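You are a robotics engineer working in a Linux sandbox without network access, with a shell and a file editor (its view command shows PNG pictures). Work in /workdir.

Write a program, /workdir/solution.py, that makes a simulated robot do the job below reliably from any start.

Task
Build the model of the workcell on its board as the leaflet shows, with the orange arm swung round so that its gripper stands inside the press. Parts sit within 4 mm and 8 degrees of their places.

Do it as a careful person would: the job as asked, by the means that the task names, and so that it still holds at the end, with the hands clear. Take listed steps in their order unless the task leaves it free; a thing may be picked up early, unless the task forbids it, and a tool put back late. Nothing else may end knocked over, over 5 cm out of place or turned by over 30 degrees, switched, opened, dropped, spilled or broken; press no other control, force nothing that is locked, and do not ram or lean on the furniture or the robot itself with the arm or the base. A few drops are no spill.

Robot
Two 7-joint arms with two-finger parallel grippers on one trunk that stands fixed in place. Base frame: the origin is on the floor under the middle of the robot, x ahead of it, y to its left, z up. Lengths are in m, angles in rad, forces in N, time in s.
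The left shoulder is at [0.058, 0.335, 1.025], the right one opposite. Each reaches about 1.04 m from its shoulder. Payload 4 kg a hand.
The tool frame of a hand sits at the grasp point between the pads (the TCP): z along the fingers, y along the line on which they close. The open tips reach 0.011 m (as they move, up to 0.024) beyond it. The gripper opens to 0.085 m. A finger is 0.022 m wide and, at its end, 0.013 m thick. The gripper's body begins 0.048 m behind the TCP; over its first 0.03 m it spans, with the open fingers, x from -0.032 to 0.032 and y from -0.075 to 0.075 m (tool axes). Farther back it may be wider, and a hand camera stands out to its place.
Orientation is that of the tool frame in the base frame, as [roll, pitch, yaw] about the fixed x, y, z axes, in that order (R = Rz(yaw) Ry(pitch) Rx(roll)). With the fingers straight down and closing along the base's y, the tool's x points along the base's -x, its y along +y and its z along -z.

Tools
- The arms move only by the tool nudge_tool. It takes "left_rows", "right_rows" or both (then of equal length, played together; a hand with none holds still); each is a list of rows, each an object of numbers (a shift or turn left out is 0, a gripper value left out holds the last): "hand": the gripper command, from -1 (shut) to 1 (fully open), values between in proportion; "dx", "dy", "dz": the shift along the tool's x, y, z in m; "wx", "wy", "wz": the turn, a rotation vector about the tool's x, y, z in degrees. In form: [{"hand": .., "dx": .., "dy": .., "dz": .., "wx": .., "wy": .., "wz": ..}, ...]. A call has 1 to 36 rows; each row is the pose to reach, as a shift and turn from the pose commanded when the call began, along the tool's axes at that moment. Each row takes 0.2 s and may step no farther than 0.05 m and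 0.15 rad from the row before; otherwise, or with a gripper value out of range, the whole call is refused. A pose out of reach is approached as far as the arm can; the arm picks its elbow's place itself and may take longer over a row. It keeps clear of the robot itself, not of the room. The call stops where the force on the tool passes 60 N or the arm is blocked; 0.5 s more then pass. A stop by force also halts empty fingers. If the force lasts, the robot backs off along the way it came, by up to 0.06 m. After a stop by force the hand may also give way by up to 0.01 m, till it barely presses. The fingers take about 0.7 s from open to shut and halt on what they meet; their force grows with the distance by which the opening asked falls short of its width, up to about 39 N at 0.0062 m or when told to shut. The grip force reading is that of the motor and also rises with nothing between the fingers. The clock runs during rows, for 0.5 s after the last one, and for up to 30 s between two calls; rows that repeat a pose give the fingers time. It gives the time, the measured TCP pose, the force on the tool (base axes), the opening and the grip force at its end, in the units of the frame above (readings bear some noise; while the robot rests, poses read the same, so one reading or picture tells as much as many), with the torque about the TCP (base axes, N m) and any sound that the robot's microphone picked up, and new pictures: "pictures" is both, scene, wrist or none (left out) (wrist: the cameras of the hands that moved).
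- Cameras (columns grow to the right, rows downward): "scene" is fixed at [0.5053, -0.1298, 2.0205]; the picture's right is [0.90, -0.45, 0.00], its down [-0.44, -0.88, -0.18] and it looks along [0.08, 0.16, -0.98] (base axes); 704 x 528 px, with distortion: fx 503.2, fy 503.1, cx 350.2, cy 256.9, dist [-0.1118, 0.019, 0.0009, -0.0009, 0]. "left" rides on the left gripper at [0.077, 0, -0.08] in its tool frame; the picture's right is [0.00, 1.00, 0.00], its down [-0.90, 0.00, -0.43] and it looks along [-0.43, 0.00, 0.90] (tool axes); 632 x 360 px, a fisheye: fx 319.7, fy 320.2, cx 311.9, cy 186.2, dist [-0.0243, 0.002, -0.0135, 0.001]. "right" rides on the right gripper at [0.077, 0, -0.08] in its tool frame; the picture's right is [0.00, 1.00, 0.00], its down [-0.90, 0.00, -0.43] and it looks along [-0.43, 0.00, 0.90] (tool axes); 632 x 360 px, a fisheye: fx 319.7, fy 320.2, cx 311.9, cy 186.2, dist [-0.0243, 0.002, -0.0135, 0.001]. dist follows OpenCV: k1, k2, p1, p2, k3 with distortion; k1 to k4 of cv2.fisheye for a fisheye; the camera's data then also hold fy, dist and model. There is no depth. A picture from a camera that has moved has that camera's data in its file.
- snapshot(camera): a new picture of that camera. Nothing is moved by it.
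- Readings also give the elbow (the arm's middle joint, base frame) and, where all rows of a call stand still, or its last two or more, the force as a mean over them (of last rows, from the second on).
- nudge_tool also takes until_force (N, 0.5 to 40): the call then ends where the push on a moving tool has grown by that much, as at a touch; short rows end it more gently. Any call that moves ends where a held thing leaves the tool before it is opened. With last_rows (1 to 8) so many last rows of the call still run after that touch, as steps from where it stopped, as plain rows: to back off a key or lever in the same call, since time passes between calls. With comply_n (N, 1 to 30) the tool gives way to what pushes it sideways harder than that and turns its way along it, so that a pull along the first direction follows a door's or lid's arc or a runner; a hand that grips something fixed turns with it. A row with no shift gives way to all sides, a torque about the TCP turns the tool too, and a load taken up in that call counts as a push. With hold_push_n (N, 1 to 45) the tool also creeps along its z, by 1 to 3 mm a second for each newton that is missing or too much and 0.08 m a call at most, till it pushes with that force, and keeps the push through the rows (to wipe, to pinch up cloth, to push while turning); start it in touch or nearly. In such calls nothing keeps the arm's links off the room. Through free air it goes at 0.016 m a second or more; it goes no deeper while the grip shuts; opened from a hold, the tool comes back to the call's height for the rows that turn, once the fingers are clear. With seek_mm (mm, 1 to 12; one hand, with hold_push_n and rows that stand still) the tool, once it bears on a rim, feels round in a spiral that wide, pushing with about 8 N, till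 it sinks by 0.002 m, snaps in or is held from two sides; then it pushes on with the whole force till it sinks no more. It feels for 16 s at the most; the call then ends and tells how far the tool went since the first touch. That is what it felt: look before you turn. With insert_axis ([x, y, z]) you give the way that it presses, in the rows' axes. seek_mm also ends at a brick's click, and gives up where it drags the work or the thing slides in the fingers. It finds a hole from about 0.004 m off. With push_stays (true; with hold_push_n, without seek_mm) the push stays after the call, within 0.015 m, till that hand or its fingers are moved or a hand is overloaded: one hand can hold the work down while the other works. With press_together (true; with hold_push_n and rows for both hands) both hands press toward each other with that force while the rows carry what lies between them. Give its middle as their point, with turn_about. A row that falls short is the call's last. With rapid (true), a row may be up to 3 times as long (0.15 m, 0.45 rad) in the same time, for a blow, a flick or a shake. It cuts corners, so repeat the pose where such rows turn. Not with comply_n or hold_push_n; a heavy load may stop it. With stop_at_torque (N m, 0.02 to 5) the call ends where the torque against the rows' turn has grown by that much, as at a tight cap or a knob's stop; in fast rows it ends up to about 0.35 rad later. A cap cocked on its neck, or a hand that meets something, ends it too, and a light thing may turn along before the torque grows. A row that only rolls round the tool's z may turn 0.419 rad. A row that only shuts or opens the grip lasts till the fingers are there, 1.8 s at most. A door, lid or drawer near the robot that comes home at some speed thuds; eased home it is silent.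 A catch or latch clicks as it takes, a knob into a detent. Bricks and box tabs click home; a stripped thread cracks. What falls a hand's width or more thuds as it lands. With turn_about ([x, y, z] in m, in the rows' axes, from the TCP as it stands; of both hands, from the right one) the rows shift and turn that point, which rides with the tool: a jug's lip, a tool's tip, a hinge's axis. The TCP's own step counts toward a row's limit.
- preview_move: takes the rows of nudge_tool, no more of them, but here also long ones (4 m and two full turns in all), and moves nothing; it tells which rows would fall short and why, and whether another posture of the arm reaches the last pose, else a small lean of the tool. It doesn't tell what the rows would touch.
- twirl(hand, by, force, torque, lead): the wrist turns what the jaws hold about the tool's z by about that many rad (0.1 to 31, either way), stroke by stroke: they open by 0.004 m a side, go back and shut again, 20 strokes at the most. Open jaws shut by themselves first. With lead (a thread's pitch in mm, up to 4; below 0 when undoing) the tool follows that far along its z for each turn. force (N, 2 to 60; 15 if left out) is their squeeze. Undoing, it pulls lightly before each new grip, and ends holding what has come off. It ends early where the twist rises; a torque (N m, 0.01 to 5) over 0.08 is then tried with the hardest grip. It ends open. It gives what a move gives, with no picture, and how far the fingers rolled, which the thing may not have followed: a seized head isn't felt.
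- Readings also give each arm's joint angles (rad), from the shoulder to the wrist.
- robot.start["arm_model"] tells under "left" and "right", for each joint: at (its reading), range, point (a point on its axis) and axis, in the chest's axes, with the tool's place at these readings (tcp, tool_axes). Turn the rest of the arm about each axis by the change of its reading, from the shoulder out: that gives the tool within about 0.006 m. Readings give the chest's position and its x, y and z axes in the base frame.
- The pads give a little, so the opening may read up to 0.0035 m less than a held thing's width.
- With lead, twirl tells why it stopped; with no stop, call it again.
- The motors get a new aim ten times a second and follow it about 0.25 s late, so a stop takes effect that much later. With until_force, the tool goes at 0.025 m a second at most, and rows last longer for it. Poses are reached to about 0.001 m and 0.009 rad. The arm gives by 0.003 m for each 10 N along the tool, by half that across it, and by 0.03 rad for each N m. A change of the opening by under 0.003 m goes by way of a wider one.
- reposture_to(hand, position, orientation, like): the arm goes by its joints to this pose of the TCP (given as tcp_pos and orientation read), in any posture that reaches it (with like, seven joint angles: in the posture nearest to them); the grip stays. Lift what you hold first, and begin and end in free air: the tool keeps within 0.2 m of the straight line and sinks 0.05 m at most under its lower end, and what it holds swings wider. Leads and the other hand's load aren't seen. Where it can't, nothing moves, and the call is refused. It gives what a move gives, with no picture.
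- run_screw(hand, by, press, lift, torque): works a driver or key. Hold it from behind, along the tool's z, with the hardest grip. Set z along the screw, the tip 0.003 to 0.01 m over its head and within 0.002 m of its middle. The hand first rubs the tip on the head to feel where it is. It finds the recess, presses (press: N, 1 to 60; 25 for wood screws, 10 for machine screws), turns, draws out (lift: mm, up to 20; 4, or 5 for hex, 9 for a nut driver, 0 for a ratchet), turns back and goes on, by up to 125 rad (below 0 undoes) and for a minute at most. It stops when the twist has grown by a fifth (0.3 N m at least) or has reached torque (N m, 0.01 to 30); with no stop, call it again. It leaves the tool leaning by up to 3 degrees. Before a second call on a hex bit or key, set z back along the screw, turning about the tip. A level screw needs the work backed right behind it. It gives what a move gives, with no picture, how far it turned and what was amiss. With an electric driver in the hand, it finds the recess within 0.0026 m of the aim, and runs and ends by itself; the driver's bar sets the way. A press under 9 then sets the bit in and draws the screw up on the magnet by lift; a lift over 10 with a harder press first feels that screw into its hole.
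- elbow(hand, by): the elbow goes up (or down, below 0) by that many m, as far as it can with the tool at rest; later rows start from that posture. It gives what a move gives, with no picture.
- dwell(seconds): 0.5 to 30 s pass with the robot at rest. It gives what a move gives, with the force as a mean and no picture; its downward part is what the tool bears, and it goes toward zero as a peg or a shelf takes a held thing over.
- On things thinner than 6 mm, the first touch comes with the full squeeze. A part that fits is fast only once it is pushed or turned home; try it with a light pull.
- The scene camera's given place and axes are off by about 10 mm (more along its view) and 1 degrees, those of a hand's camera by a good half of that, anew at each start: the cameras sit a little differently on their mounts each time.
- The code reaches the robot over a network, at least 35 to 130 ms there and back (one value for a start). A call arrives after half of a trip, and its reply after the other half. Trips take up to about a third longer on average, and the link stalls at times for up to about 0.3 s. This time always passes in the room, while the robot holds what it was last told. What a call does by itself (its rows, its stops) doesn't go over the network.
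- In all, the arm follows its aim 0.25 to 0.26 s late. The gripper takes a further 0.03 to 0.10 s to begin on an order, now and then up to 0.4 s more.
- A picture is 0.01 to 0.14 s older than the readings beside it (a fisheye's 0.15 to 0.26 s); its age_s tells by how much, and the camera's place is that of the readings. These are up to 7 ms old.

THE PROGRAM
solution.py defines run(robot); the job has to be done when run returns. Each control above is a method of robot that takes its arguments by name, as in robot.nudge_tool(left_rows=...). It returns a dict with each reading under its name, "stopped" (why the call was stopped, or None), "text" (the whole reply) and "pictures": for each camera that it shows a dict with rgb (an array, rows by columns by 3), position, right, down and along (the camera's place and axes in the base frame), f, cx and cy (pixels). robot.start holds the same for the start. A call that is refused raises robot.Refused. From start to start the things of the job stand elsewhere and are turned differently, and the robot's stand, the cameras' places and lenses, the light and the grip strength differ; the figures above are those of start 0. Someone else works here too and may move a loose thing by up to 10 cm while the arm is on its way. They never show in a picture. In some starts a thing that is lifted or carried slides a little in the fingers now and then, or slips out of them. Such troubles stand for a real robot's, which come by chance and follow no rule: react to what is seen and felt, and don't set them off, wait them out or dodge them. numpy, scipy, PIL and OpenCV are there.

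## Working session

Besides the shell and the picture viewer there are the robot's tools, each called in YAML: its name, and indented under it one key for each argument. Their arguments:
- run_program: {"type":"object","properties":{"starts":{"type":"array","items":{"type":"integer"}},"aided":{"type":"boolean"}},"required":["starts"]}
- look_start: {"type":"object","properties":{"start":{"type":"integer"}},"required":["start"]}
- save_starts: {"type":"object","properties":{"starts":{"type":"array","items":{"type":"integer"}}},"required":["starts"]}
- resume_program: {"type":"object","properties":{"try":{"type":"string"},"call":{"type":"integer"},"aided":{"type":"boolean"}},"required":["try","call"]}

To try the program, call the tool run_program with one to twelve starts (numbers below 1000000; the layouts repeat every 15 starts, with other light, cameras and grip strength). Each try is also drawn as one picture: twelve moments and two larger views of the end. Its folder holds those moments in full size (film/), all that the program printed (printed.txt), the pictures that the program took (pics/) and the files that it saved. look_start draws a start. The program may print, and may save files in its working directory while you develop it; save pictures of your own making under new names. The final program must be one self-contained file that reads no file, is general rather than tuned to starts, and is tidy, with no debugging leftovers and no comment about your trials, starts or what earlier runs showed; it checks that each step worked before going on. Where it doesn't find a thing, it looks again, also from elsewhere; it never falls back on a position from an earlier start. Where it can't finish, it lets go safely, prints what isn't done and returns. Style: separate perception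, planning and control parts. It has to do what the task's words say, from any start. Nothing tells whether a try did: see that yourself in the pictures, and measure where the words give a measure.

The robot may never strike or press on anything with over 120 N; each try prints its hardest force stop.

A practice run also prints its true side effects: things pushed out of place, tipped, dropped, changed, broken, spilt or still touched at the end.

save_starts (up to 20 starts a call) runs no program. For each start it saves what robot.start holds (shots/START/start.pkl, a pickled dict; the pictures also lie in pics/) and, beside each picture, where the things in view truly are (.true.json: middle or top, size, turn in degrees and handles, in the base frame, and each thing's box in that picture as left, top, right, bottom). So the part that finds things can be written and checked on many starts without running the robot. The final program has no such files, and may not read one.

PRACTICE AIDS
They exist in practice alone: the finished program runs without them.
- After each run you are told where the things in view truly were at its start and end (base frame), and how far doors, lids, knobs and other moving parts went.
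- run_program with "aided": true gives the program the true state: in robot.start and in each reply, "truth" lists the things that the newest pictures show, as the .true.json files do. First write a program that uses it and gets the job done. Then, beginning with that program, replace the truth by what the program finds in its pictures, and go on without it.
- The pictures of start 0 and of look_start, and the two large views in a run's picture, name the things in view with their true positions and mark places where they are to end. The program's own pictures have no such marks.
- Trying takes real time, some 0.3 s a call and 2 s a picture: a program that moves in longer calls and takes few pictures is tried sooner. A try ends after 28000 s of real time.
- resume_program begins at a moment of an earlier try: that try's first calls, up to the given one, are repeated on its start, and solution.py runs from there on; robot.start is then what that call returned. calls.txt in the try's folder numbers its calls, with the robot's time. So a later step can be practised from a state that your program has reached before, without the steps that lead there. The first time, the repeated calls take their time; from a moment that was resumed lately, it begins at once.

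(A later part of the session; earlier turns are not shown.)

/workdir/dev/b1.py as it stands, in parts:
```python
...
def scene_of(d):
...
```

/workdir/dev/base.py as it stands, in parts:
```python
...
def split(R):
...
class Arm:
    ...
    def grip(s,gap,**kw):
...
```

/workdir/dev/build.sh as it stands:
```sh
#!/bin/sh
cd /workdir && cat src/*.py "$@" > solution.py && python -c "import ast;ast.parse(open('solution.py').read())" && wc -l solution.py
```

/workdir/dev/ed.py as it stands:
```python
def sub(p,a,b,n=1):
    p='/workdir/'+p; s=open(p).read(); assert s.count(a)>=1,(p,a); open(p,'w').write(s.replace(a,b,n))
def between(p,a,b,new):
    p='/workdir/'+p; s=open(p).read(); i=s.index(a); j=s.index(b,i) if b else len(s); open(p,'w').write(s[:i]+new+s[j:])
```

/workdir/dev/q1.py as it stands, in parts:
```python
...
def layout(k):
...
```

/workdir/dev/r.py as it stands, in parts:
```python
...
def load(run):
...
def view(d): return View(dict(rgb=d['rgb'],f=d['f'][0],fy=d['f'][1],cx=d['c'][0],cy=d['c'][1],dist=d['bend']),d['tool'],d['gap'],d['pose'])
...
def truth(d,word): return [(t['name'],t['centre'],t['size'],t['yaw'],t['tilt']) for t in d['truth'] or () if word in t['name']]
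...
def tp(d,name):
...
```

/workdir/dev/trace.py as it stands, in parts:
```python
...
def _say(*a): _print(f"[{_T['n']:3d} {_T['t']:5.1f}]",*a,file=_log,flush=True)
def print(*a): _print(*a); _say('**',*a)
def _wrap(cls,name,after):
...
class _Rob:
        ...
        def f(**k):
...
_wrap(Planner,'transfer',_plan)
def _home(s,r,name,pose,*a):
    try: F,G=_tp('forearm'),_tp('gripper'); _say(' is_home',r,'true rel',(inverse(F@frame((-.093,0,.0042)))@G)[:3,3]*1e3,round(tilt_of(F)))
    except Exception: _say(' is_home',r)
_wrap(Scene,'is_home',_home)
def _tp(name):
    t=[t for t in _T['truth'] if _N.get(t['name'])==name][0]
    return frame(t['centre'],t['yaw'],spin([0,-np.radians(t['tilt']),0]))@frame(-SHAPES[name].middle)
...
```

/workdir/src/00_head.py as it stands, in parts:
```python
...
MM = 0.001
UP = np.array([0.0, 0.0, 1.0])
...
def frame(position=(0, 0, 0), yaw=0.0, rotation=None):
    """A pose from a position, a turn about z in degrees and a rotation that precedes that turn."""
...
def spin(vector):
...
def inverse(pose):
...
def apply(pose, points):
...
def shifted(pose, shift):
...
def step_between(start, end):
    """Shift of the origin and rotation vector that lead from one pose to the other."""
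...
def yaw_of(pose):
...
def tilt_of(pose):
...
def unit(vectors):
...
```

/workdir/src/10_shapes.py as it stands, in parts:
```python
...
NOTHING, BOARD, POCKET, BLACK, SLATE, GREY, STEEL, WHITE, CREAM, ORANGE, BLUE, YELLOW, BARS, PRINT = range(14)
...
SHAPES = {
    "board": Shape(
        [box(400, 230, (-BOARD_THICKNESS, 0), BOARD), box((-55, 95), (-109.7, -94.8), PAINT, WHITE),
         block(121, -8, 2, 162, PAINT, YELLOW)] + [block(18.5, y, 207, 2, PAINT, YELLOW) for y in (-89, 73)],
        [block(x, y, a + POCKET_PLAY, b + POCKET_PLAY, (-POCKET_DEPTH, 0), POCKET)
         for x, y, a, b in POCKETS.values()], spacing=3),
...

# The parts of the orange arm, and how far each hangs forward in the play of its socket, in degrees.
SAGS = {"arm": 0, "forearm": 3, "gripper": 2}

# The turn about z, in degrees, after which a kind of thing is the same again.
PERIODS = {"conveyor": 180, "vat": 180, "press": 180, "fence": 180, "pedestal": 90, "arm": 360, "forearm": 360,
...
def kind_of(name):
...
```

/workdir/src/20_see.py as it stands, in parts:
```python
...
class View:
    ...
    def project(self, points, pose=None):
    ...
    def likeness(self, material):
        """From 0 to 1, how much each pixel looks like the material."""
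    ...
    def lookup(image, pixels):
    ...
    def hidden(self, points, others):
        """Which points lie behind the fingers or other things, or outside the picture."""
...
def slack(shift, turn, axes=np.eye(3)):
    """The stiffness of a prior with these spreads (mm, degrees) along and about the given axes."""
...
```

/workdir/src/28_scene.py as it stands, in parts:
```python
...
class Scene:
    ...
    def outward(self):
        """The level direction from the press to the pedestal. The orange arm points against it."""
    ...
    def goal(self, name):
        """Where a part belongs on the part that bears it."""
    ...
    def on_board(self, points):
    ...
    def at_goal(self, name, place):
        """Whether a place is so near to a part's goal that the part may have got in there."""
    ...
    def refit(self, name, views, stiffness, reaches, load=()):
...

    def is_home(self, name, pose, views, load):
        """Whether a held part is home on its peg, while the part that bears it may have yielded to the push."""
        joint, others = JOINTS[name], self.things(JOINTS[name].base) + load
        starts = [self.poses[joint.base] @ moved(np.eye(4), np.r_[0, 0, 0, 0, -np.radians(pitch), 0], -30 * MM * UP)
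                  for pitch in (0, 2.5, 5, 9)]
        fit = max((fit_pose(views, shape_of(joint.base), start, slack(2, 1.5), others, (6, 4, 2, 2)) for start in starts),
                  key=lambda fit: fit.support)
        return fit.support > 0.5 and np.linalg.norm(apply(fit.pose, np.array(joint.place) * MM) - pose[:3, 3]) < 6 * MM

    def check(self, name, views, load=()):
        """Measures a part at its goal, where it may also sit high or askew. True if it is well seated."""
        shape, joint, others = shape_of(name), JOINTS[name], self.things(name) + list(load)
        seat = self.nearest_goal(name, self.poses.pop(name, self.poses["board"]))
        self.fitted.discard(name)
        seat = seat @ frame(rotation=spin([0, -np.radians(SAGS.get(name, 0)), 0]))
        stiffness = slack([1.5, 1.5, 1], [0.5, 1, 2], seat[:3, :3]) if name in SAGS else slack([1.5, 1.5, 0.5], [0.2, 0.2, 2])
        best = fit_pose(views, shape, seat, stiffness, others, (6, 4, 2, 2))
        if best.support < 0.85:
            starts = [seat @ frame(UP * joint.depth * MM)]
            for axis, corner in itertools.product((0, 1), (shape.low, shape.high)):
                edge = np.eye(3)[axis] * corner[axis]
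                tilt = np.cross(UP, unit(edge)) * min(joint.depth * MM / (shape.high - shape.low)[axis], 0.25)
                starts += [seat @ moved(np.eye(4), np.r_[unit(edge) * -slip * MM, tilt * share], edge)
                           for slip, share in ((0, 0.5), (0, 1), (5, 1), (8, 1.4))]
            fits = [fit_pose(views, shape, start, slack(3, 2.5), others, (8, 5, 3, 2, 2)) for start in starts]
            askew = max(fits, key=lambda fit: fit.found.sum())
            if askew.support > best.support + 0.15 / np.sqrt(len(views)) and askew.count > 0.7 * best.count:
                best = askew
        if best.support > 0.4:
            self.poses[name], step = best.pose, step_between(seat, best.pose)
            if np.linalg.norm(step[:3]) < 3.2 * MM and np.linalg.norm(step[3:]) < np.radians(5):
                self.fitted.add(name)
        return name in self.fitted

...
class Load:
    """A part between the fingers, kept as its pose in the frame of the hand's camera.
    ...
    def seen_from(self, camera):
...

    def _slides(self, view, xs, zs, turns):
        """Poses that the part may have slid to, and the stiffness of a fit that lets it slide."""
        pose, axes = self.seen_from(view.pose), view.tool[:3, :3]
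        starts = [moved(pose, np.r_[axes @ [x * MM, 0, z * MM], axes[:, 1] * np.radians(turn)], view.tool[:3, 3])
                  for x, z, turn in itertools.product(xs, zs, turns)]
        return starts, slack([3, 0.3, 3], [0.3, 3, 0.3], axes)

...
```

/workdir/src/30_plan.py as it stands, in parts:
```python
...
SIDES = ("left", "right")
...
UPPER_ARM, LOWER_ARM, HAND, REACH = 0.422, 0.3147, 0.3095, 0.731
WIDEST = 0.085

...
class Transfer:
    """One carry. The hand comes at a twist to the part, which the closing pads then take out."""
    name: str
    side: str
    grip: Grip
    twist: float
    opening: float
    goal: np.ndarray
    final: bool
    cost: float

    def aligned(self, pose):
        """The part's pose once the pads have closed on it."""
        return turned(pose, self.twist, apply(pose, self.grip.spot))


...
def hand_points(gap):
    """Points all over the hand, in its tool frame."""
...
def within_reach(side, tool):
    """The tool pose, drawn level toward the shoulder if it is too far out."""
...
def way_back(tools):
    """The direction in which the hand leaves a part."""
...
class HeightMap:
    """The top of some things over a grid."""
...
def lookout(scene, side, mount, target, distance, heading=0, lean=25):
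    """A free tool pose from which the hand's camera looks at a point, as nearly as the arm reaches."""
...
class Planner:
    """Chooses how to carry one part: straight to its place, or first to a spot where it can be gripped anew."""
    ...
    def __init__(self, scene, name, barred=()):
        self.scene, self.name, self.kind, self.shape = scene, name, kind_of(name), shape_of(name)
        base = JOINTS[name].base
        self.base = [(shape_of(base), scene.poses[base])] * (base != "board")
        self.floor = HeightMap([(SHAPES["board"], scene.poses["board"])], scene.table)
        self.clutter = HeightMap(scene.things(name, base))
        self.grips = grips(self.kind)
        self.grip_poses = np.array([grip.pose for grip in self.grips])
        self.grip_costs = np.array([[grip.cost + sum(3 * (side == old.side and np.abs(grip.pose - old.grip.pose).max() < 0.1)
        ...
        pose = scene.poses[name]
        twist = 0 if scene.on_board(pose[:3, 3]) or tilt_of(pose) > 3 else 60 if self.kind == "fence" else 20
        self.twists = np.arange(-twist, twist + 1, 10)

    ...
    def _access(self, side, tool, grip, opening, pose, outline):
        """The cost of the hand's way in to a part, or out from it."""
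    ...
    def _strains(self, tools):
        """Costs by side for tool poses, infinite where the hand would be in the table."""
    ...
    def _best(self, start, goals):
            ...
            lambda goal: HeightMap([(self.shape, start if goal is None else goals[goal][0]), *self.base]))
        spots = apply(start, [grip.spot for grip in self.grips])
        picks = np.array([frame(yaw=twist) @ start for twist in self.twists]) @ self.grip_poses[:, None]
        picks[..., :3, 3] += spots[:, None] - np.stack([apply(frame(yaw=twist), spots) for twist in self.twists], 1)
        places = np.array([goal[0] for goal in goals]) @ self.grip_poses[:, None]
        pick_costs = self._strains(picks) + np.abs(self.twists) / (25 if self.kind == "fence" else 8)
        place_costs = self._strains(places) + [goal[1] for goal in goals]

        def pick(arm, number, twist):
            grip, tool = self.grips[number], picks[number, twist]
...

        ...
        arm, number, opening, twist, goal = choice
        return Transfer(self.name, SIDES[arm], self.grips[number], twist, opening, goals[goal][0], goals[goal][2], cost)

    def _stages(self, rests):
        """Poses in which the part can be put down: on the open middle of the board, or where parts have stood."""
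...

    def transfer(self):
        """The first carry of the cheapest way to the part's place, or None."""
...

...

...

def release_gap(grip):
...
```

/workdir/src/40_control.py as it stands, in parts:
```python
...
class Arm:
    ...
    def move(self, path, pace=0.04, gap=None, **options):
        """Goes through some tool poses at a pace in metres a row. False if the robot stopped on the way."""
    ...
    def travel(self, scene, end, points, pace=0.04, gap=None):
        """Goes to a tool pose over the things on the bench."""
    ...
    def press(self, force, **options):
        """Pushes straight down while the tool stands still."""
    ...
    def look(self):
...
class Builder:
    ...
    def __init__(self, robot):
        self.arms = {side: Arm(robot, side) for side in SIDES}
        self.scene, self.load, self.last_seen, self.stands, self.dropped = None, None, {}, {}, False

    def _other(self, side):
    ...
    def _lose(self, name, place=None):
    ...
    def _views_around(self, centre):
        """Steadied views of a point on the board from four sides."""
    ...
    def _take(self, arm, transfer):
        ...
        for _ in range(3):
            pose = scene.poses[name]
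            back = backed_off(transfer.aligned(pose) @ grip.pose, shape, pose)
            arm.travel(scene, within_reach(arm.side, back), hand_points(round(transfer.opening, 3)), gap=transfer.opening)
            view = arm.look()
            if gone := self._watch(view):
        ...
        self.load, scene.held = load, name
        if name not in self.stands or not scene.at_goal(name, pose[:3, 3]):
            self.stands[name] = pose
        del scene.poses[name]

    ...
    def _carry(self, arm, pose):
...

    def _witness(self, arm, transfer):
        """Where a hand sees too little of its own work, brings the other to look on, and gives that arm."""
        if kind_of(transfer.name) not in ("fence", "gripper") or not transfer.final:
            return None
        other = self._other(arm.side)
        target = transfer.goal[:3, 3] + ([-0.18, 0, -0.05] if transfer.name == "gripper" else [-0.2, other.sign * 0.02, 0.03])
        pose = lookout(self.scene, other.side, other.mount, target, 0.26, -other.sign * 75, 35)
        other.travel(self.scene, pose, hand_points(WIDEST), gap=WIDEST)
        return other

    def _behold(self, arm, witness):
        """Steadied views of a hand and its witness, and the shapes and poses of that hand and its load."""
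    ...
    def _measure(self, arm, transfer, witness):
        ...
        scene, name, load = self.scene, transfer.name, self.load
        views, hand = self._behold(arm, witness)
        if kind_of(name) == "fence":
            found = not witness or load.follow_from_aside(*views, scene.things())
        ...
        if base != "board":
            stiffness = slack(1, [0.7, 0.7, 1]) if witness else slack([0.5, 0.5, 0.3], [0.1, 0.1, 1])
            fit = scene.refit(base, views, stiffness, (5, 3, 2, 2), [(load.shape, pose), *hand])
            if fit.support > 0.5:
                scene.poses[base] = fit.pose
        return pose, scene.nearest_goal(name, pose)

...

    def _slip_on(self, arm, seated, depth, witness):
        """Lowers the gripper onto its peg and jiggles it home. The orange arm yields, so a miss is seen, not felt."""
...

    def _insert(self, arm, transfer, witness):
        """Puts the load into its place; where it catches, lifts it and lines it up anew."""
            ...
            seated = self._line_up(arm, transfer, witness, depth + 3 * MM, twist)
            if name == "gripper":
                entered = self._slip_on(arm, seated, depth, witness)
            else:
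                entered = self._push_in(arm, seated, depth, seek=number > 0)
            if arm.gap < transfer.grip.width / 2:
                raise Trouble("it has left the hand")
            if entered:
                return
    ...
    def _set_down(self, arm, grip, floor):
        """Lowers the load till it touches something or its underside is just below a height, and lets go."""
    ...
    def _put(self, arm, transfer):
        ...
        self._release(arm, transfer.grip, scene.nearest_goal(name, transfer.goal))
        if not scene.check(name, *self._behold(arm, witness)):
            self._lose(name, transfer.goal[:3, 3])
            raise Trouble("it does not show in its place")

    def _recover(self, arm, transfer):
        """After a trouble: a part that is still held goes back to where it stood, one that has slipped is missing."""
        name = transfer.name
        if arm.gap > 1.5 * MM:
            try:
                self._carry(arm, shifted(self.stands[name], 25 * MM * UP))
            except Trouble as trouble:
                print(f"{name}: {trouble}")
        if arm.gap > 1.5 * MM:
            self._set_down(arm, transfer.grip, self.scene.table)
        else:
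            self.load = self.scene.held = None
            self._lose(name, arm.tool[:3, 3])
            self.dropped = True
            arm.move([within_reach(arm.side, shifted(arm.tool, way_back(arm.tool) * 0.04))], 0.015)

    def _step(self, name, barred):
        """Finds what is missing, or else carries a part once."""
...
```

View /workdir/v/a.png

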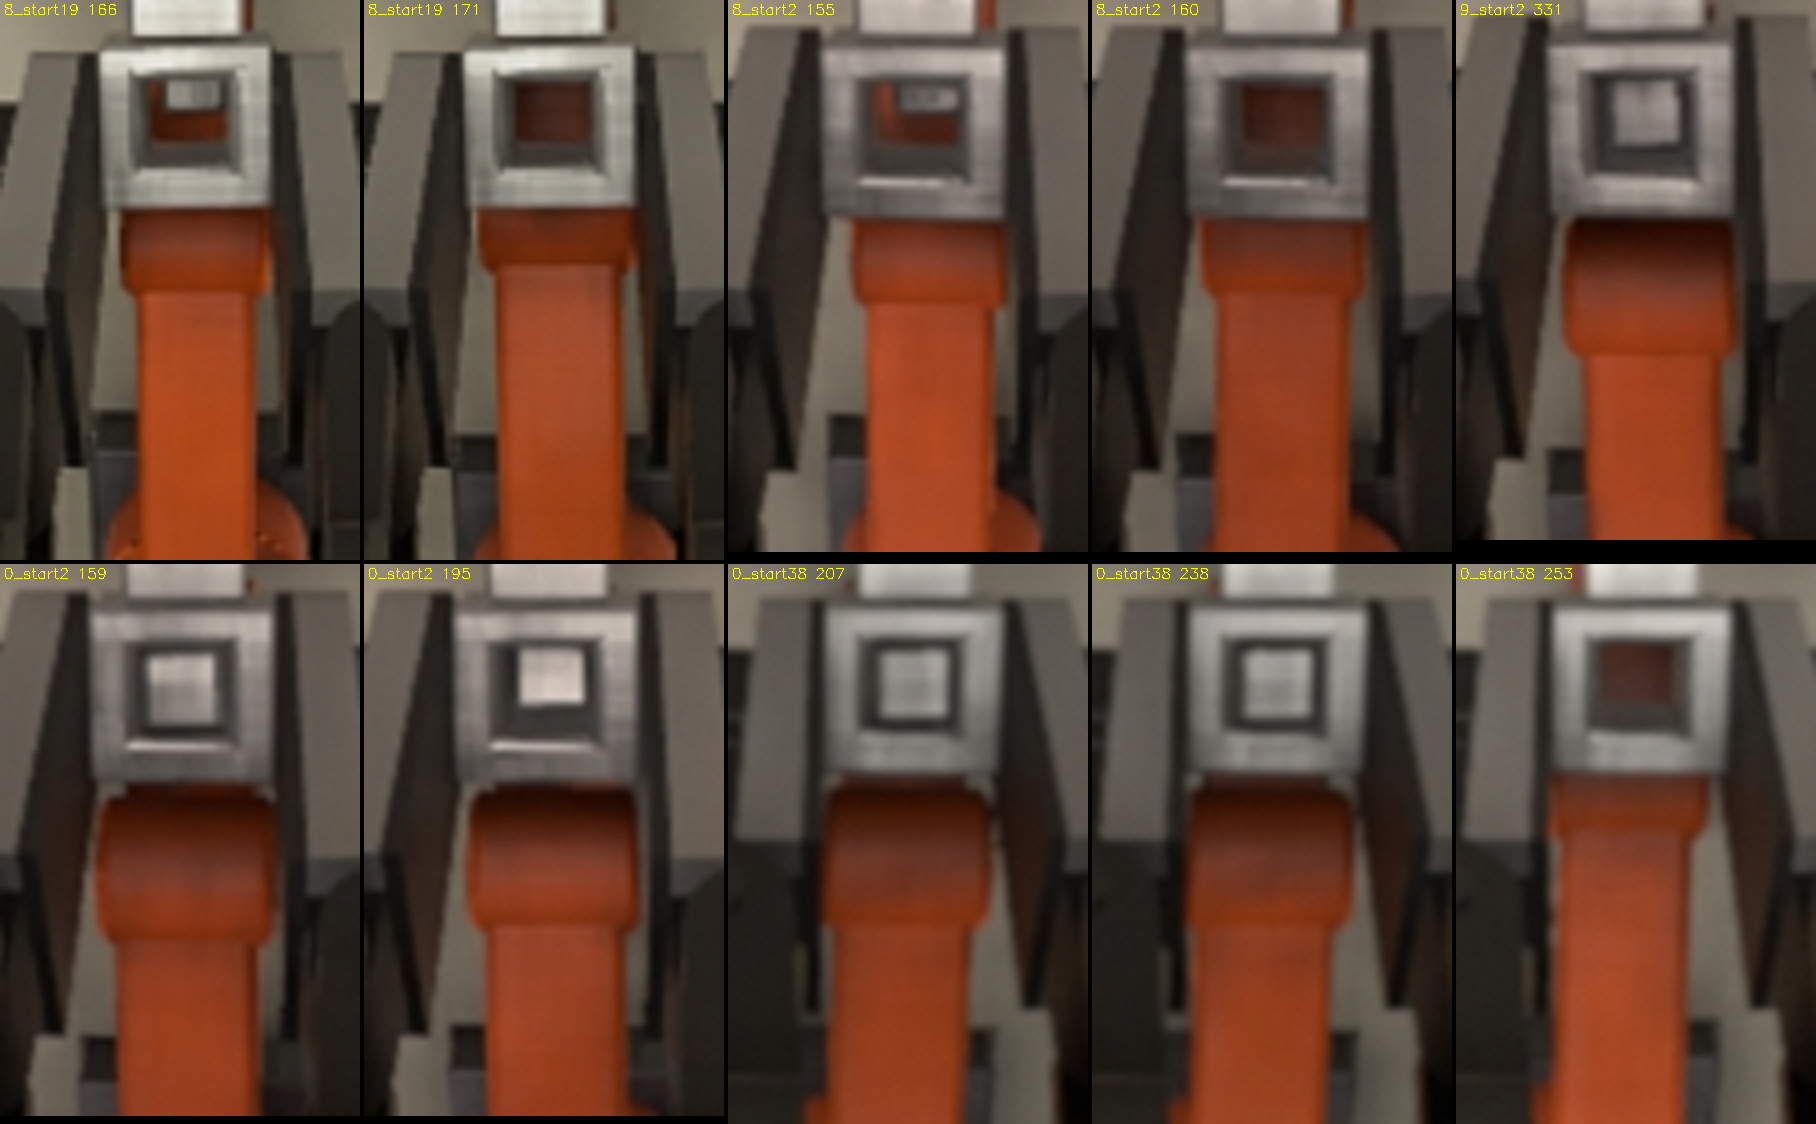

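```bash
cd /workdir/dev && cat > t5.py <<'E'
from b1 import *
for run in ('020_start2','020_start36','020_start38','018_start19'):
    D=load(run); k=0
    for d in D['views']:
        t=truth(d,'model gripper')
        if not t or not d['poses']: continue
        if 'gripper' in d['poses'] and 125<d['n'] and k<1 and np.linalg.norm(d['poses']['gripper'][:3,3]-d['pose'][:3,3])<0.22: print(run,d['n'],t, d['poses']['gripper'][:3,3],d['poses']['board'][2,3]); k+=1
        if d['load'] and d['load'][0]=='gripper' and k<2: print('   held',d['n'],t,(d['pose']@d['load'][1])[:3,3]*1e3,(d['tool']@D['mounts'][d['side']]@d['load'][1])[:3,3]*1e3,d['tool'][:3,3]*1e3); k=2
E
python t5.py; grep -h -B3 -A3 "load gripper" ../runs/020_start{2,36,38}/trace.txt | cut -c1-190 | head -30
```

```text
020_start2 138 [('model gripper', [0.755, -0.186, 0.746], [0.086, 0.036, 0.013], -92.0, 0)] [ 0.75 -0.22  0.74] 0.7532180988530716
   held 148 [('model gripper', [0.641, 0.217, 0.859], [0.086, 0.036, 0.013], -90.0, 2)] [640.71 182.76 851.47] [641.31 183.16 851.97] [641.6 175.3 882.9]
020_start36 141 [('model gripper', [0.767, -0.179, 0.746], [0.086, 0.036, 0.013], -70.0, 0)] [ 0.78 -0.21  0.74] 0.7528148833491862
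   held 151 [('model gripper', [0.638, 0.218, 0.858], [0.086, 0.036, 0.013], -90.0, 3)] [638.34 183.15 850.71] [637.33 183.85 850.89] [637.4 174.8 881.3]
020_start38 166 [('model gripper', [0.749, -0.171, 0.746], [0.086, 0.036, 0.013], -88.0, 0)] [ 0.75 -0.21  0.74] 0.7534487724358465
   held 196 [('model gripper', [0.64, 0.219, 0.857], [0.086, 0.036, 0.013], -90.0, 3)] [640.21 183.3  851.67] [640.1  183.08 853.47] [639.7 175.1 881.2]
018_start19 129 [('model gripper', [0.751, -0.207, 0.746], [0.086, 0.036, 0.013], -93.0, 0)] [ 0.75 -0.24  0.74] 0.7537574290585657
   held 161 [('model gripper', [0.639, 0.22, 0.857], [0.086, 0.036, 0.013], -90.0, 4)] [638.9  184.37 852.28] [640.01 184.45 851.95] [639.4 176.6 883.4]
[134 222.2] PLAN gripper right c1.6 w18 s[0. 0. 8.] tw0 lean25 h88>90 r689>710 final True
[138 228.2]   fit refit _take gripper 0.93/331 [ 0.74  1.34 -0.43 -0.04 -0.02  0.27]
[139 230.9]   call {'until_force': 7} [ 752.4 -228.1  769.6] F [0.1, -0.2, -0.3] M [0.0, -0.02, 0.05] gap 0.0392 
[142 233.1] load gripper 0.80 gap 17.9 [-1.28  0.28 -0.27  0.03 -0.02 -0.52] in tool [-4.49 -0.19 31.6 ]
[150 245.5]   fit refit _measure forearm 0.94/323 [ 0.12 -0.39 -0.36 -0.34 -0.09  0.73]
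[150 245.5]  measure [ 2.29 -0.95 26.32  0.37  0.12  0.04] ERR [-0.37  0.11 -2.67] tilt 2.3/2
[155 250.7]   fit refit _measure forearm 0.91/195 [-0.08  0.07 -0.09 -0.1  -0.16 -0.12]
--
[136 219.2] PLAN gripper right c5.2 w18 s[0. 0. 8.] tw-20 lean25 h91>90 r723>714 final True
[141 229.8]   fit refit _take gripper 0.83/369 [-0.8   0.4  -1.25 -0.18 -0.09 -0.28]
[142 232.4]   call {'until_force': 7} [ 779.2 -221.1  768. ] F [0.1, 0.8, 0.0] M [-0.02, 0.0, -0.01] gap 0.0595 
[145 235.3] load gripper 0.69 gap 18.0 [-0.02  1.07  0.71  0.08  0.01 -0.77] in tool [-2.81  0.36 31.6 ]
[153 249.0]   fit refit _measure forearm 0.92/298 [-0.16 -0.86 -0.6  -0.06 -0.1   0.12]
[153 249.0]  measure [-0.98 -0.11 26.85  0.11  0.41  0.02] ERR [ 0.29 -0.41 -3.12] tilt 3.5/3
[158 255.0]   fit refit _measure forearm 0.89/185 [ 0.23 -0.53  0.14  0.15 -0.08  0.09]
--
[180 292.2] PLAN gripper right c3.1 w18 s[0. 0. 8.] tw-10 lean25 h81>90 r670>712 final True
[186 303.4]   fit refit _take gripper 0.94/318 [ 0.22 -0.57 -0.34 -0.04 -0.    0.37]
[187 306.1]   call {'until_force': 7} [ 748.6 -215.2  765.6] F [-0.3, 1.1, 0.1] M [0.01, 0.01, 0.0] gap 0.0492 
[190 308.3] load gripper 0.89 gap 18.2 [ 0.73  0.8  -0.35 -0.04 -0.01 -0.83] in tool [-2.89  0.48 28.71]
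[198 320.7]   fit refit _measure forearm 0.72/254 [ 0.82 -0.48 -0.24 -0.36 -0.    0.04]
[198 320.7]  measure [-0.29 -0.07 27.09  0.17 -0.12  0.15] ERR [ 0.13 -1.26 -1.17] tilt 3.5/3
[203 326.4]   fit refit _measure forearm 0.79/140 [ 0.08  0.18  0.03  0.04 -0.07  0.02]
--
[422 623.0] PLAN gripper left c0.5 w18 s[0. 0. 8.] tw0 lean9 h90>90 r611>622 final True
[427 635.0]   fit refit _take gripper 0.61/316 [ 0.39  0.54 -0.6  -0.1  -0.01 -0.26]
[428 637.7]   call {'until_force': 7} [638.4 182.7 846.2] F [0.2, -0.3, 0.3] M [0.01, -0.02, -0.02] gap 0.0398 
[431 639.6] load gripper 0.67 gap 17.9 [ 1.34  0.62 -0.71 -0.01 -0.01  0.91] in tool [-2.56  1.74 29.1 ]
[435 646.8]   call {} [458.8  97.  922.6] F [0.8, 0.8, 0.0] M [0.0, 0.0, -0.03] gap 0.0851 right hand out of reach, approached as far as the arm can: row 16 (row 16: the arm would meet the o
[436 647.6]   call {} [458.9  97.  922.5] F [-0.8, -0.7, 0.3] M [0.01, -0.02, 0.02] gap 0.0851 right hand out of reach, approached as far as the arm can: row 1 (row 1: the arm would meet the
```

```bash
cd /workdir/dev && cat > t6.py <<'E'
from b1 import *
J=frame((-.093,0,.0042))
S={'tight':slack([0.5,0.5,0.3],[0.1,0.1,1]),'mid':slack([1.5,1.5,0.5],[0.2,0.2,1.5]),'loose':slack([1.5,1.5,1],[0.7,0.7,1.5])}
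res={k:[] for k in S}
hole=np.array([(x,y,0) for x in (-2,-1,0,1,2,3) for y in (-2,0,2)])*MM
for run in ('018_start19','018_start2','018_start35','019_start2','019_start35','020_start2','020_start36','020_start37','020_start38','013_start2','013_start31','013_start19'):
    D=load(run); first=None; out=[]
    for d in D['views']:
        if d['load'] and d['load'][0]=='gripper' and d['gap']<0.03 and 'forearm' in d['poses']:
            try: F,G=tp(d,'forearm'),tp(d,'gripper')
            except Exception: continue
            rel=(inverse(F@J)@G)[:3,3]*1e3; v=view(d); L=v.pose@d['load'][1]; s=scene_of(d); ld=[(SHAPES['gripper'],L)]
            if first is None: first=d['poses']['forearm']
            if tilt_of(F)>30: break
            if 15<rel[2]<21 and 1.5<tilt_of(F)<4.5:
                for k in S:
                    s.poses['forearm']=first; f=s.refit('forearm',[v],S[k],(5,3,2,2),ld); res[k].append([*((inverse(f.pose@J)@L)[:3,3]*1e3-rel),f.support,f.count])
            if rel[2]<14.5:
                pts=apply(L,hole); seen=~v.hidden(pts,ld); out.append(f"({rel[0]:.0f},{rel[1]:.0f},{rel[2]:.0f}):{v.lookup(v.likeness(ORANGE),v.project(pts[seen])).mean():.2f}/{v.lookup(v.colours[...,1],v.project(pts[seen])).mean():.2f}/{v.lookup(v.colours[...,0],v.project(pts[seen])).mean():.1f}")
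    print(run,' '.join(out))
for k in S: r=np.array(res[k]); print(k,len(r),'mean',r.mean(0),'sd',r.std(0),'min',r.min(0),'max',r.max(0))
E
python t6.py
```

```text
018_start19 (8,-1,14):0.00/0.28/-1.3
018_start2 (5,0,14):0.01/0.25/-1.2 (1,0,12):0.00/-0.14/-0.5
018_start35 (8,-1,13):0.00/0.24/-1.3 (4,3,14):0.00/0.11/-1.1 (0,-0,10):0.00/-0.18/-0.0
019_start2 (-1,-1,6):0.00/-0.16/-0.3
019_start35 (-1,-1,5):0.00/-0.17/-1.0
020_start2 (-0,-1,-0):0.00/-0.17/-0.1 (-0,0,-0):0.00/-0.17/-0.2 (0,-1,2):0.00/-0.17/-0.3 (2,-0,13):0.01/-0.04/-0.8 (-0,-0,8):0.00/-0.17/0.0 (4,-0,12):0.00/0.06/-1.0 (2,1,14):0.00/-0.10/-0.5
020_start36 (-0,-1,1):0.00/-0.18/-0.1 (-0,-0,-0):0.00/-0.18/-0.2 (1,-0,11):0.00/-0.18/-0.1 (8,-1,13):0.00/0.21/-1.2 (-0,-0,1):0.00/-0.18/-0.1 (9,-5,11):0.01/0.22/-1.2 (-0,0,0):0.00/-0.18/-0.1 (-0,1,2):0.00/-0.18/-0.1
020_start37 (-0,-0,1):0.00/-0.18/-0.1 (-1,-1,1):0.00/-0.18/-0.1 (0,0,1):0.00/-0.18/-0.3
020_start38 (-0,0,-1):0.00/-0.17/-0.2 (-0,1,1):0.00/-0.18/-0.2 (2,0,14):0.05/0.04/-0.8 (-0,0,-1):0.00/-0.18/-0.2 (8,-0,11):0.00/0.20/-1.2 (-0,1,2):0.00/-0.18/-0.2 (0,-0,1):0.00/-0.17/-0.4 (-1,-8,14):0.00/-0.01/-0.8
013_start2 
013_start31 
013_start19 
tight 63 mean [ 0.2   0.19 -1.8   0.68 48.6 ] sd [ 0.74  0.76  0.63  0.12 29.4 ] min [-2.09 -2.41 -3.08  0.37 21.  ] max [  2.22   1.89  -0.25   0.97 208.  ]
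mid 63 mean [-0.11  0.14 -1.82  0.76 48.08] sd [ 0.79  0.78  0.62  0.1  29.66] min [-2.92 -2.43 -3.05  0.52 20.  ] max [  1.27   1.67  -0.26   1.   208.  ]
loose 63 mean [-0.07  0.13 -2.03  0.76 47.6 ] sd [ 0.73  0.78  0.75  0.1  28.  ] min [-2.5  -2.45 -3.39  0.52 20.  ] max [  1.27   1.7   -0.29   1.   198.  ]
```

```bash
cd /workdir/dev && cp -r ../src ../src_bak020 && cat > e1.py <<'E'
from ed import *
between('src/28_scene.py','    def is_home(','    def check(','')
sub('src/28_scene.py','''    def _slides(self, view, xs, zs, turns):''','''    def shows_peg(self, view):
        """Whether a peg fills the part's socket. Past a peg that has missed, the orange arm shows through it."""
        pose = self.seen_from(view.pose)
        points = apply(pose, [(x * MM, y * MM, 0) for x in range(-3, 4) for y in (-2, 0, 2)])
        points = points[~view.hidden(points, [(self.shape, pose)])]
        return view.lookup(view.colours[..., 1], view.project(points)).mean() < -0.09

    def _slides(self, view, xs, zs, turns):''')
C='src/40_control.py'
between(C,'    def _witness(','    def _behold(','''    def _witness(self, arm, transfer):
        """A hand sees a fence only edge-on. Brings the other to look on then, and gives that arm."""
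        if kind_of(transfer.name) != "fence" or not transfer.final:
            return None
        other = self._other(arm.side)
        target = transfer.goal[:3, 3] + [-0.2, other.sign * 0.02, 0.03]
        pose = lookout(self.scene, other.side, other.mount, target, 0.26, -other.sign * 75, 35)
        other.travel(self.scene, pose, hand_points(WIDEST), gap=WIDEST)
        return other

''')
sub(C,'''            stiffness = slack(1, [0.7, 0.7, 1]) if witness else slack([0.5, 0.5, 0.3], [0.1, 0.1, 1])
            fit = scene.refit(base, views, stiffness, (5, 3, 2, 2), [(load.shape, pose), *hand])
            if fit.support > 0.5:
                scene.poses[base] = fit.pose
''','''            loose = base == "forearm"
            stiffness = slack([1.5, 1.5, 0.5], [0.2, 0.2, 1.5]) if loose else slack([0.5, 0.5, 0.3], [0.1, 0.1, 1])
            fit = scene.refit(base, views, stiffness, (5, 3, 2, 2), [(load.shape, pose)])
            if fit.support > 0.5:
                scene.poses[base] = fit.pose
''')
sub(C,"        views, hand = self._behold(arm, witness)\n        if kind_of(name)","        views, _ = self._behold(arm, witness)\n        if kind_of(name)")
between(C,'    def _slip_on(','    def _insert(','''    def _slip_on(self, arm, seated, depth):
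        """Lowers the gripper onto its peg and jiggles it home. True if it went on.

        Under a push the peg yields down and forward, so the socket starts ahead of it, and a miss is seen, not felt."""
        def follow(*way):
            inward = -self.scene.outward()
            path = [shifted(seated, (inward * ahead + UP * height) * MM) for ahead, height in way]
            return arm.move(path, 0.0013, until_force=4)

        follow((2.2, depth / MM + 1), (2.2, 4), (0.8, 2))
        if not self.load.shows_peg(arm.look()):
            return False
        for _ in range(2):
            if follow((2.5, -2), (-1.5, -3.5), (2, -3.5), (0, -3)):
                break
        return True

''')
sub(C,"self._slip_on(arm, seated, depth, witness)","self._slip_on(arm, seated, depth)")
sub(C,'''        if not scene.check(name, *self._behold(arm, witness)):
''','''        if name == "gripper":
            views = self._views_around(transfer.goal[:3, 3])
            seated = scene.check("forearm", views) and scene.check(name, views)
        else:
            seated = scene.check(name, *self._behold(arm, witness))
        if not seated:
''')
sub(C,'''        if name not in self.stands or not scene.at_goal(name, pose[:3, 3]):
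            self.stands[name] = pose
''','')
sub(C,"self.scene, self.load, self.last_seen, self.stands, self.dropped = None, None, {}, {}, False","self.scene, self.load, self.last_seen, self.dropped = None, None, {}, False")
between(C,'    def _recover(','    def _step(','''    def _recover(self, arm, transfer):
        """After a trouble: a part that is still held is put down, one that has slipped out is missing."""
        name = transfer.name
        if arm.gap > 1.5 * MM:
            try:
                self._carry(arm, shifted(Planner(self.scene, name).put_back(transfer), 25 * MM * UP))
            except Trouble as trouble:
                print(f"{name}: {trouble}")
        if arm.gap > 1.5 * MM:
            self._set_down(arm, transfer.grip, self.scene.table)
        else:
            self.load = self.scene.held = None
            self._lose(name, arm.tool[:3, 3])
            self.dropped = True
            arm.move([within_reach(arm.side, shifted(arm.tool, way_back(arm.tool) * 0.04))], 0.015)

''')
P='src/30_plan.py'
sub(P,"    opening: float\n    goal: np.ndarray","    opening: float\n    start: np.ndarray\n    goal: np.ndarray")
sub(P,"twist, opening, goals[goal][0]","twist, opening, start, goals[goal][0]")
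sub(P,'''        pose = scene.poses[name]
        twist = 0 if scene.on_board(pose[:3, 3]) or tilt_of(pose) > 3 else 60 if self.kind == "fence" else 20
        self.twists = np.arange(-twist, twist + 1, 10)
''','''        # The gripper is fitted by sight through its socket, so for that the camera has to be above it.
        cameras = unit(apply(self.grip_poses.transpose(1, 2, 0), CAMERA)) if 0 else unit((self.grip_poses @ [*CAMERA, 1])[:, :3])
        self.blind = np.where((cameras[:, 2] < 0.94) & (name == "gripper"), np.inf, 0)
''')
sub(P,"unit(apply(self.grip_poses.transpose(1, 2, 0), CAMERA)) if 0 else ","")
sub(P,"WIDEST = 0.085","WIDEST, CAMERA = 0.085, (0.077, 0, -0.08)")
sub(P,'''        spots = apply(start, [grip.spot for grip in self.grips])
''','''        spots = apply(start, [grip.spot for grip in self.grips])
        most = 0 if self.scene.on_board(start[:3, 3]) or tilt_of(start) > 3 else 60 if self.kind == "fence" else 20
        twists = np.arange(-most, most + 1, 10)
''')
s=open('/workdir/'+P).read().replace('self.twists','twists'); open('/workdir/'+P,'w').write(s)
sub(P,"        place_costs = self._strains(places) + [goal[1] for goal in goals]\n","        place_costs = self._strains(places) + [goal[1] for goal in goals]\n        place_costs[:, :, [goal[2] for goal in goals]] += self.blind[:, None]\n")
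sub(P,'''    def transfer(self):''','''    def put_back(self, transfer):
        """A pose in which a held part can be put down with the grip that it is in; by choice, where it was."""
        def cost_of(pose):
            tool, outline = pose @ transfer.grip.pose, HeightMap([(self.shape, pose)])
            return (self._strains(tool)[SIDES.index(transfer.side)] + np.linalg.norm(step_between(start, pose))
                    + self._access(transfer.side, tool, transfer.grip, release_gap(transfer.grip), pose, outline))

        start = transfer.aligned(transfer.start)
        if not self.scene.at_goal(self.name, start[:3, 3]):
            return start
        return min([start + 0, *self._stages([np.eye(4)])][::-1], key=lambda pose: cost_of(pose) + 99 * (pose is start))

    def transfer(self):''')
sub(P,"min([start + 0, *self._stages([np.eye(4)])][::-1], key=lambda pose: cost_of(pose) + 99 * (pose is start))","min([start, *self._stages([np.eye(4)])], key=lambda pose: 99 if pose is start else cost_of(pose))")
T='dev/trace.py'
between(T,"def _home(","def _tp(",'''def _home(s,r,v):
    try: F,G=_tp('forearm'),_tp('gripper'); _say(' shows_peg',r,'true rel',(inverse(F@frame((-.093,0,.0042)))@G)[:3,3]*1e3,round(tilt_of(F)))
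    except Exception: _say(' shows_peg',r)
_wrap(Load,'shows_peg',_home)
''')
E
python e1.py && cat q1.py && ./build.sh dev/trace.py && python q1.py 2>&1 | tail -30
```

```text
from lib import *
def layout(k):
    T={}
    for f in glob.glob(f'/workdir/shots/{k}/pics/*.true.json'):
        d=json.load(open(f)); d=d if isinstance(d,list) else d['things']
        for t in d:
            if t['name']=='model leaflet': T['leaflet']=frame([*t['centre'][:2],0.74],t['yaw'])
            elif t['name'] in NAMES:
                n,P=truepose(t); P[2,3]=0.74; T[('left fence' if P[1,3]>0.1 else 'right fence') if n=='fence' else n]=P
    S=Scene(frame([0.685,0.11,0.754],-90)); T.pop('board',0); S.poses.update(T); S.spots=[np.r_[apply(p,s.middle)[:2],S.table] for s,p in S.things('leaflet')]; return S
def describe(t,start):
    tool=turned(start,t.twist,apply(start,t.grip.spot))@t.grip.pose; end=t.goal@t.grip.pose
    d=lambda T:np.linalg.norm(T[:3,3]-HAND*T[:3,2]-SHOULDERS[t.side])*1e3
    return f"{t.side[0]} c{t.cost:.1f} w{t.grip.width*1e3:.0f} s{(t.grip.spot*1e3).round().astype(int).tolist()} tw{t.twist} lean{np.degrees(np.arccos(-tool[2,2]))*np.sign(tool[2,0]):.0f} h{heading_and_swing(tool)[0]:.0f}>{heading_and_swing(end)[0]:.0f} r{d(tool):.0f}>{d(end):.0f}"+('' if t.final else ' STAGE')+(' FLIP' if t.final and abs(wrap(yaw_of(t.goal)+90))>20 else '')
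if __name__=='__main__':
  for k in map(int,sys.argv[1:]):
    S=layout(k); print('layout',k,[n for n in JOINTS if n not in S.poses])
    for n in JOINTS:
        if n not in S.poses: S.poses[n]=S.goal(n); S.fitted.add(n); continue
        for leg in range(3):
            t0=time.time(); t=Planner(S,n).transfer()
            if not t: print('  ',n,'NONE',S.poses[n][:2,3],yaw_of(S.poses[n])); break
            print('  ',n.ljust(11),f'{time.time()-t0:4.1f}s',describe(t,S.poses[n]),flush=True); S.poses[n]=t.goal
            if t.final: break
        S.poses[n]=S.goal(n); S.fitted.add(n)
1850 solution.py
```

```bash
cd /workdir/dev && (python q1.py 0 1 2 3 4 5 6 7 | grep -E "layout|gripper|NONE" > /tmp/a.txt & python q1.py 8 9 10 11 12 13 14 | grep -E "layout|gripper|NONE" > /tmp/b.txt; wait; cat /tmp/a.txt /tmp/b.txt); grep -h -E "check (forearm|arm)" ../runs/0{18,19,20}_*/trace.txt | cut -c1-140; python - <<'E'
import sys; sys.argv=['x']
exec(open('/workdir/dev/q1.py').read().split("if __name__")[0])
for k in range(15):
    S=layout(k); print(k,' '.join(f"{n[:7]}({p[0,3]:.2f},{p[1,3]:.2f},{yaw_of(p):.0f})" for n,p in S.poses.items() if 'fence' in n))
print({n:p[:2,3] for n,p in S.poses.items()})
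E
```

```text
layout 0 []
   gripper      0.4s r c3.1 w18 s[0, 0, 8] tw-10 lean25 h91>90 r720>702
layout 1 []
   gripper      0.1s r c4.7 w18 s[0, 0, 8] tw-20 lean25 h88>90 r726>702
layout 2 []
   gripper      0.1s r c1.3 w18 s[0, 0, 8] tw0 lean25 h88>90 r691>702
layout 3 []
   gripper      0.0s r c2.8 w18 s[0, 0, 8] tw-10 lean25 h88>90 r710>702
layout 4 []
   gripper      0.1s r c1.4 w18 s[0, 0, 8] tw0 lean25 h87>90 r685>702
layout 5 []
   gripper      0.0s r c2.0 w18 s[0, 0, 8] tw0 lean25 h99>90 r724>702
layout 6 []
   gripper      0.1s r c4.5 w18 s[0, 0, 8] tw-20 lean25 h90>90 r720>702
layout 7 []
   gripper      0.1s r c1.5 w18 s[0, 0, 8] tw0 lean25 h78>90 r643>702
layout 8 []
   gripper      0.4s r c1.3 w18 s[0, 0, 8] tw0 lean25 h92>90 r697>702
layout 9 []
   gripper      0.1s r c1.3 w18 s[0, 0, 8] tw0 lean25 h89>90 r694>702
layout 10 []
   gripper      0.0s r c4.2 w18 s[0, 0, 8] tw-20 lean25 h87>90 r712>702
layout 11 []
   gripper     14.6s r c6.3 w18 s[0, 0, 8] tw0 lean5 h-63>-90 r719>646 STAGE
   gripper      0.1s r c1.3 w18 s[0, 0, 8] tw0 lean25 h90>90 r626>702
layout 12 []
   gripper     13.7s r c6.8 w18 s[0, 0, 8] tw0 lean15 h-67>-90 r717>661 STAGE
   gripper      0.1s r c1.3 w18 s[0, 0, 8] tw0 lean25 h90>90 r625>702
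layout 13 []
   gripper      0.1s r c1.4 w18 s[0, 0, 8] tw0 lean25 h90>90 r707>702
layout 14 []
   gripper      0.1s r c1.5 w18 s[0, 0, 8] tw0 lean25 h92>90 r713>702
[110 195.9]   fit check _check arm 0.77/215 [ 0.29  0.35  0.81  0.04  0.15 -0.26]
[110 195.9] check arm True 1 [ 0.29  0.35  0.81  0.04  0.15 -0.26] ERR [-0.12 -0.37 -0.09] tilt 0.1/0
[146 246.6]   fit check _check forearm 0.81/355 [-0.55  1.09  2.02 -0.71 -0.07 -0.01]
[146 246.6] check forearm True 1 [-0.55  1.09  2.02 -3.71 -0.07 -0.01] ERR [0.22 0.49 0.29] tilt 3.7/3
[110 192.2]   fit check _check arm 0.67/217 [-0.09 -0.37  0.49 -0.22  0.21 -0.13]
[110 192.2] check arm True 1 [-0.09 -0.37  0.49 -0.22  0.21 -0.13] ERR [ 0.61 -0.21 -0.19] tilt 0.3/0
[136 226.9]   fit check _check forearm 0.67/300 [-0.18  1.24  0.48  0.42  0.02  0.05]
[136 226.9] check forearm True 1 [-0.18  1.24  0.48 -2.58  0.02  0.06] ERR [ 0.44  0.23 -1.04] tilt 2.8/3
[116 205.7]   fit check _check arm 0.59/208 [ 0.01 -0.13  0.15 -0.13 -0.16  0.2 ]
[116 205.7] check arm True 1 [ 0.01 -0.13  0.15 -0.13 -0.16  0.2 ] ERR [-0.18 -0.36 -1.34] tilt 0.2/0
[139 236.0]   fit check _check forearm 0.72/268 [0.01 1.06 1.25 0.57 0.08 0.22]
[139 236.0] check forearm True 1 [ 0.01  1.06  1.25 -2.43  0.07  0.22] ERR [ 0.04 -0.02 -1.18] tilt 2.5/3
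[111 190.6]   fit check _check arm 0.65/241 [ 0.16  0.07  0.6  -0.03  0.22 -1.09]
[111 190.6] check arm True 1 [ 0.16  0.07  0.6  -0.03  0.22 -1.09] ERR [0.53 0.33 0.46] tilt 0.2/0
[134 220.6]   fit check _check forearm 0.76/254 [ 0.19  0.38  1.1   0.36 -0.02 -0.75]
[134 220.6] check forearm True 1 [ 0.19  0.38  1.1  -2.64 -0.02 -0.74] ERR [ 0.12 -0.11  0.38] tilt 2.7/3
[125 214.6]   fit check _check arm 0.68/225 [ 0.24  0.22  0.5   0.04  0.11 -0.17]
[125 214.6] check arm True 1 [ 0.24  0.22  0.5   0.04  0.11 -0.17] ERR [0.54 0.37 0.11] tilt 0.1/0
[151 247.4]   fit check _check forearm 0.65/294 [-0.55  1.08  0.81  0.46  0.02 -0.06]
[151 247.4] check forearm True 1 [-0.55  1.08  0.81 -2.54  0.02 -0.05] ERR [ 0.04  0.49 -0.16] tilt 2.5/3
[111 190.4]   fit check _check arm 0.60/227 [ 0.3   0.27  0.72 -0.15 -0.01  0.51]
[111 190.4] check arm True 1 [ 0.3   0.27  0.72 -0.15 -0.01  0.51] ERR [-0.29 -1.14 -0.03] tilt 0.1/0
[134 220.1]   fit check _check forearm 0.68/254 [ 0.24  0.54  1.26  0.49 -0.    0.24]
[134 220.1] check forearm True 1 [ 0.24  0.54  1.26 -2.51 -0.02  0.24] ERR [-0.49 -0.34  0.04] tilt 2.6/3
[111 192.2]   fit check _check arm 0.65/220 [-0.27  0.42  0.72  0.26 -0.04  0.5 ]
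[111 192.2] check arm True 1 [-0.27  0.42  0.72  0.26 -0.04  0.5 ] ERR [-0.22 -0.94 -0.04] tilt 0.2/0
[134 222.2]   fit check _check forearm 0.75/276 [0.23 1.6  0.41 0.42 0.05 0.14]
[134 222.2] check forearm True 1 [ 0.23  1.6   0.41 -2.58  0.04  0.14] ERR [-0.28 -0.42 -0.52] tilt 2.4/3
[110 184.0]   fit check _check arm 0.65/243 [ 0.02 -0.33  0.65  0.16  0.11  0.8 ]
[110 184.0] check arm True 1 [ 0.02 -0.33  0.65  0.16  0.11  0.8 ] ERR [ 0.62 -0.59 -1.03] tilt 0.2/0
[136 219.2]   fit check _check forearm 0.77/352 [ 0.27  1.46  1.54 -0.69  0.02  0.45]
[136 219.2] check forearm True 1 [ 0.27  1.46  1.54 -3.69  0.    0.45] ERR [ 0.22  0.74 -0.93] tilt 3.5/3
[123 215.8]   fit check _check arm 0.72/211 [ 0.07 -0.49  0.59 -0.01  0.16 -0.89]
[123 215.8] check arm True 1 [ 0.07 -0.49  0.59 -0.01  0.16 -0.89] ERR [ 0.4  -0.79 -0.31] tilt 0.2/0
[146 247.2]   fit check _check forearm 0.54/277 [-0.91  1.59  1.26 -0.13 -0.    0.49]
[146 247.2] check forearm False 1 [-0.42  4.03  4.68 -0.23 -0.59  0.31] ERR [0.84 2.15 4.85] tilt 0.5/3
[160 272.5]   fit check _check forearm 0.90/1072 [-1.09  1.75  1.39 -0.32  0.07  0.53]
[160 272.5] check forearm True 4 [-1.09  1.75  1.39 -3.32  0.05  0.54] ERR [ 0.1   0.26 -0.57] tilt 3.3/3
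[601 885.8]   fit check _check forearm 0.33/812 [-1.26  1.16  0.18 -0.77 -0.01 -0.54]
[601 885.8] check forearm False 4
[614 910.3]   fit check _check forearm 0.32/1076 [-1.7  -1.35 -0.24  0.18  0.02  2.4 ]
[614 910.3] check forearm False 4 [-1.48  9.09  8.15  6.94 -1.66  2.3 ] ERR [-0.79 15.83 35.14] tilt 7.1/56
[632 942.1]   fit check _check forearm 0.31/1086 [-1.68 -1.88 -0.21  0.11  0.03  2.64]
[632 942.1] check forearm False 4
[690 1037.6]   fit check _check forearm 0.31/1099 [-1.77 -1.14  0.37  0.22  0.05  2.39]
[690 1037.6] check forearm False 4 [-3.91  0.58  5.51 -2.41 13.77  4.75] ERR [-2.79  8.92 26.37] tilt 14.2/56
[709 1072.7]   fit check _check forearm 0.35/1136 [-1.4  -1.23 -0.18  0.15  0.21  3.83]
[709 1072.7] check forearm False 4
[766 1168.3]   fit check _check forearm 0.29/1099 [-1.7  -0.97  0.1  -0.19  0.11  2.35]
[766 1168.3] check forearm False 4 [-1.82  8.49  7.95  6.04 -0.33  2.13] ERR [-0.77 15.45 34.36] tilt 6.0/56
[782 1198.0]   fit check _check forearm 0.37/1125 [-1.08 -1.02 -0.11  0.43  0.25  4.37]
[782 1198.0] check forearm False 4
[840 1296.5]   fit check _check forearm 0.36/1154 [-1.7  -0.4   0.63 -0.29  0.21  3.53]
[840 1296.5] check forearm False 4
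[113 187.8]   fit check _check arm 0.58/216 [ 0.01  0.53  0.3   0.03  0.01 -0.44]
[113 187.8] check arm True 1 [ 0.01  0.53  0.3   0.03  0.01 -0.44] ERR [-0.11 -0.49 -0.47] tilt 0.1/0
[138 225.0]   fit check _check forearm 0.18/1071 [ 0.71  0.28  0.72  1.    0.03 -1.39]
[138 225.0] check forearm False 4
[180 292.2]   fit check _check forearm 0.85/284 [-0.48  1.48  1.67 -0.35 -0.08 -0.17]
[180 292.2] check forearm True 1 [-0.48  1.48  1.67 -3.35 -0.07 -0.17] ERR [-0.46 -0.55 -0.33] tilt 3.3/3
0 left fe(0.85,0.43,-97) right f(0.83,-0.20,-78)
1 left fe(0.87,0.43,-93) right f(0.90,-0.12,-75)
2 left fe(0.84,0.44,-103) right f(0.81,-0.16,-90)
3 left fe(0.84,0.43,-77) right f(0.85,-0.12,-97)
4 left fe(0.84,0.45,-120) right f(0.84,-0.17,-88)
5 left fe(0.84,0.28,-117) right f(0.83,-0.15,-115)
6 left fe(0.86,0.40,-59) right f(0.91,-0.09,-105)
7 left fe(0.83,0.41,-61) right f(0.85,-0.13,-113)
8 left fe(0.83,0.27,-102) right f(0.83,-0.20,-66)
9 left fe(0.88,0.28,-93) right f(0.97,-0.14,-117)
10 left fe(0.86,0.32,-88) right f(0.84,-0.21,-54)
11 left fe(0.87,0.37,-76) right f(0.84,-0.21,-91)
12 left fe(0.84,0.29,-87) right f(0.85,-0.16,-63)
13 left fe(0.86,0.42,-94) right f(0.88,-0.17,-73)
14 left fe(0.90,0.37,-124) right f(0.81,-0.15,-93)
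{'board': array([0.69, 0.11]), 'press': array([0.73, 0.38]), 'crown': array([0.63, 0.52]), 'cabinet': array([0.57, 0.35]), 'vat': array([0.76, 0.49]), 'conveyor': array([ 0.66, -0.35]), 'left fence': array([0.9 , 0.37]), 'right fence': array([ 0.81, -0.15]), 'pedestal': array([ 0.59, -0.15]), 'arm': array([ 0.6 , -0.25]), 'forearm': array([ 0.71, -0.26]), 'gripper': array([ 0.77, -0.24])}
```

```bash
cd /workdir/dev && cat > e2.py <<'E'
from ed import *
between('src/10_shapes.py','# The parts of the orange arm, and how far','# The turn about z','''# The parts of the orange arm, and how each comes to hang in the play of its socket.
SAGS = {name: frame(np.array(shift) * MM, rotation=spin([0, -np.radians(droop), 0]))
        for name, shift, droop in (("arm", (0, 0, 0), 0), ("forearm", (-1.3, 0, 1.2), 3), ("gripper", (0, 0, -0.8), 2))}

''')
sub('src/28_scene.py',"seat @ frame(rotation=spin([0, -np.radians(SAGS.get(name, 0)), 0]))","seat @ SAGS.get(name, np.eye(4))")
E
python e2.py && ./build.sh dev/trace.py
```

```text
1851 solution.py
```

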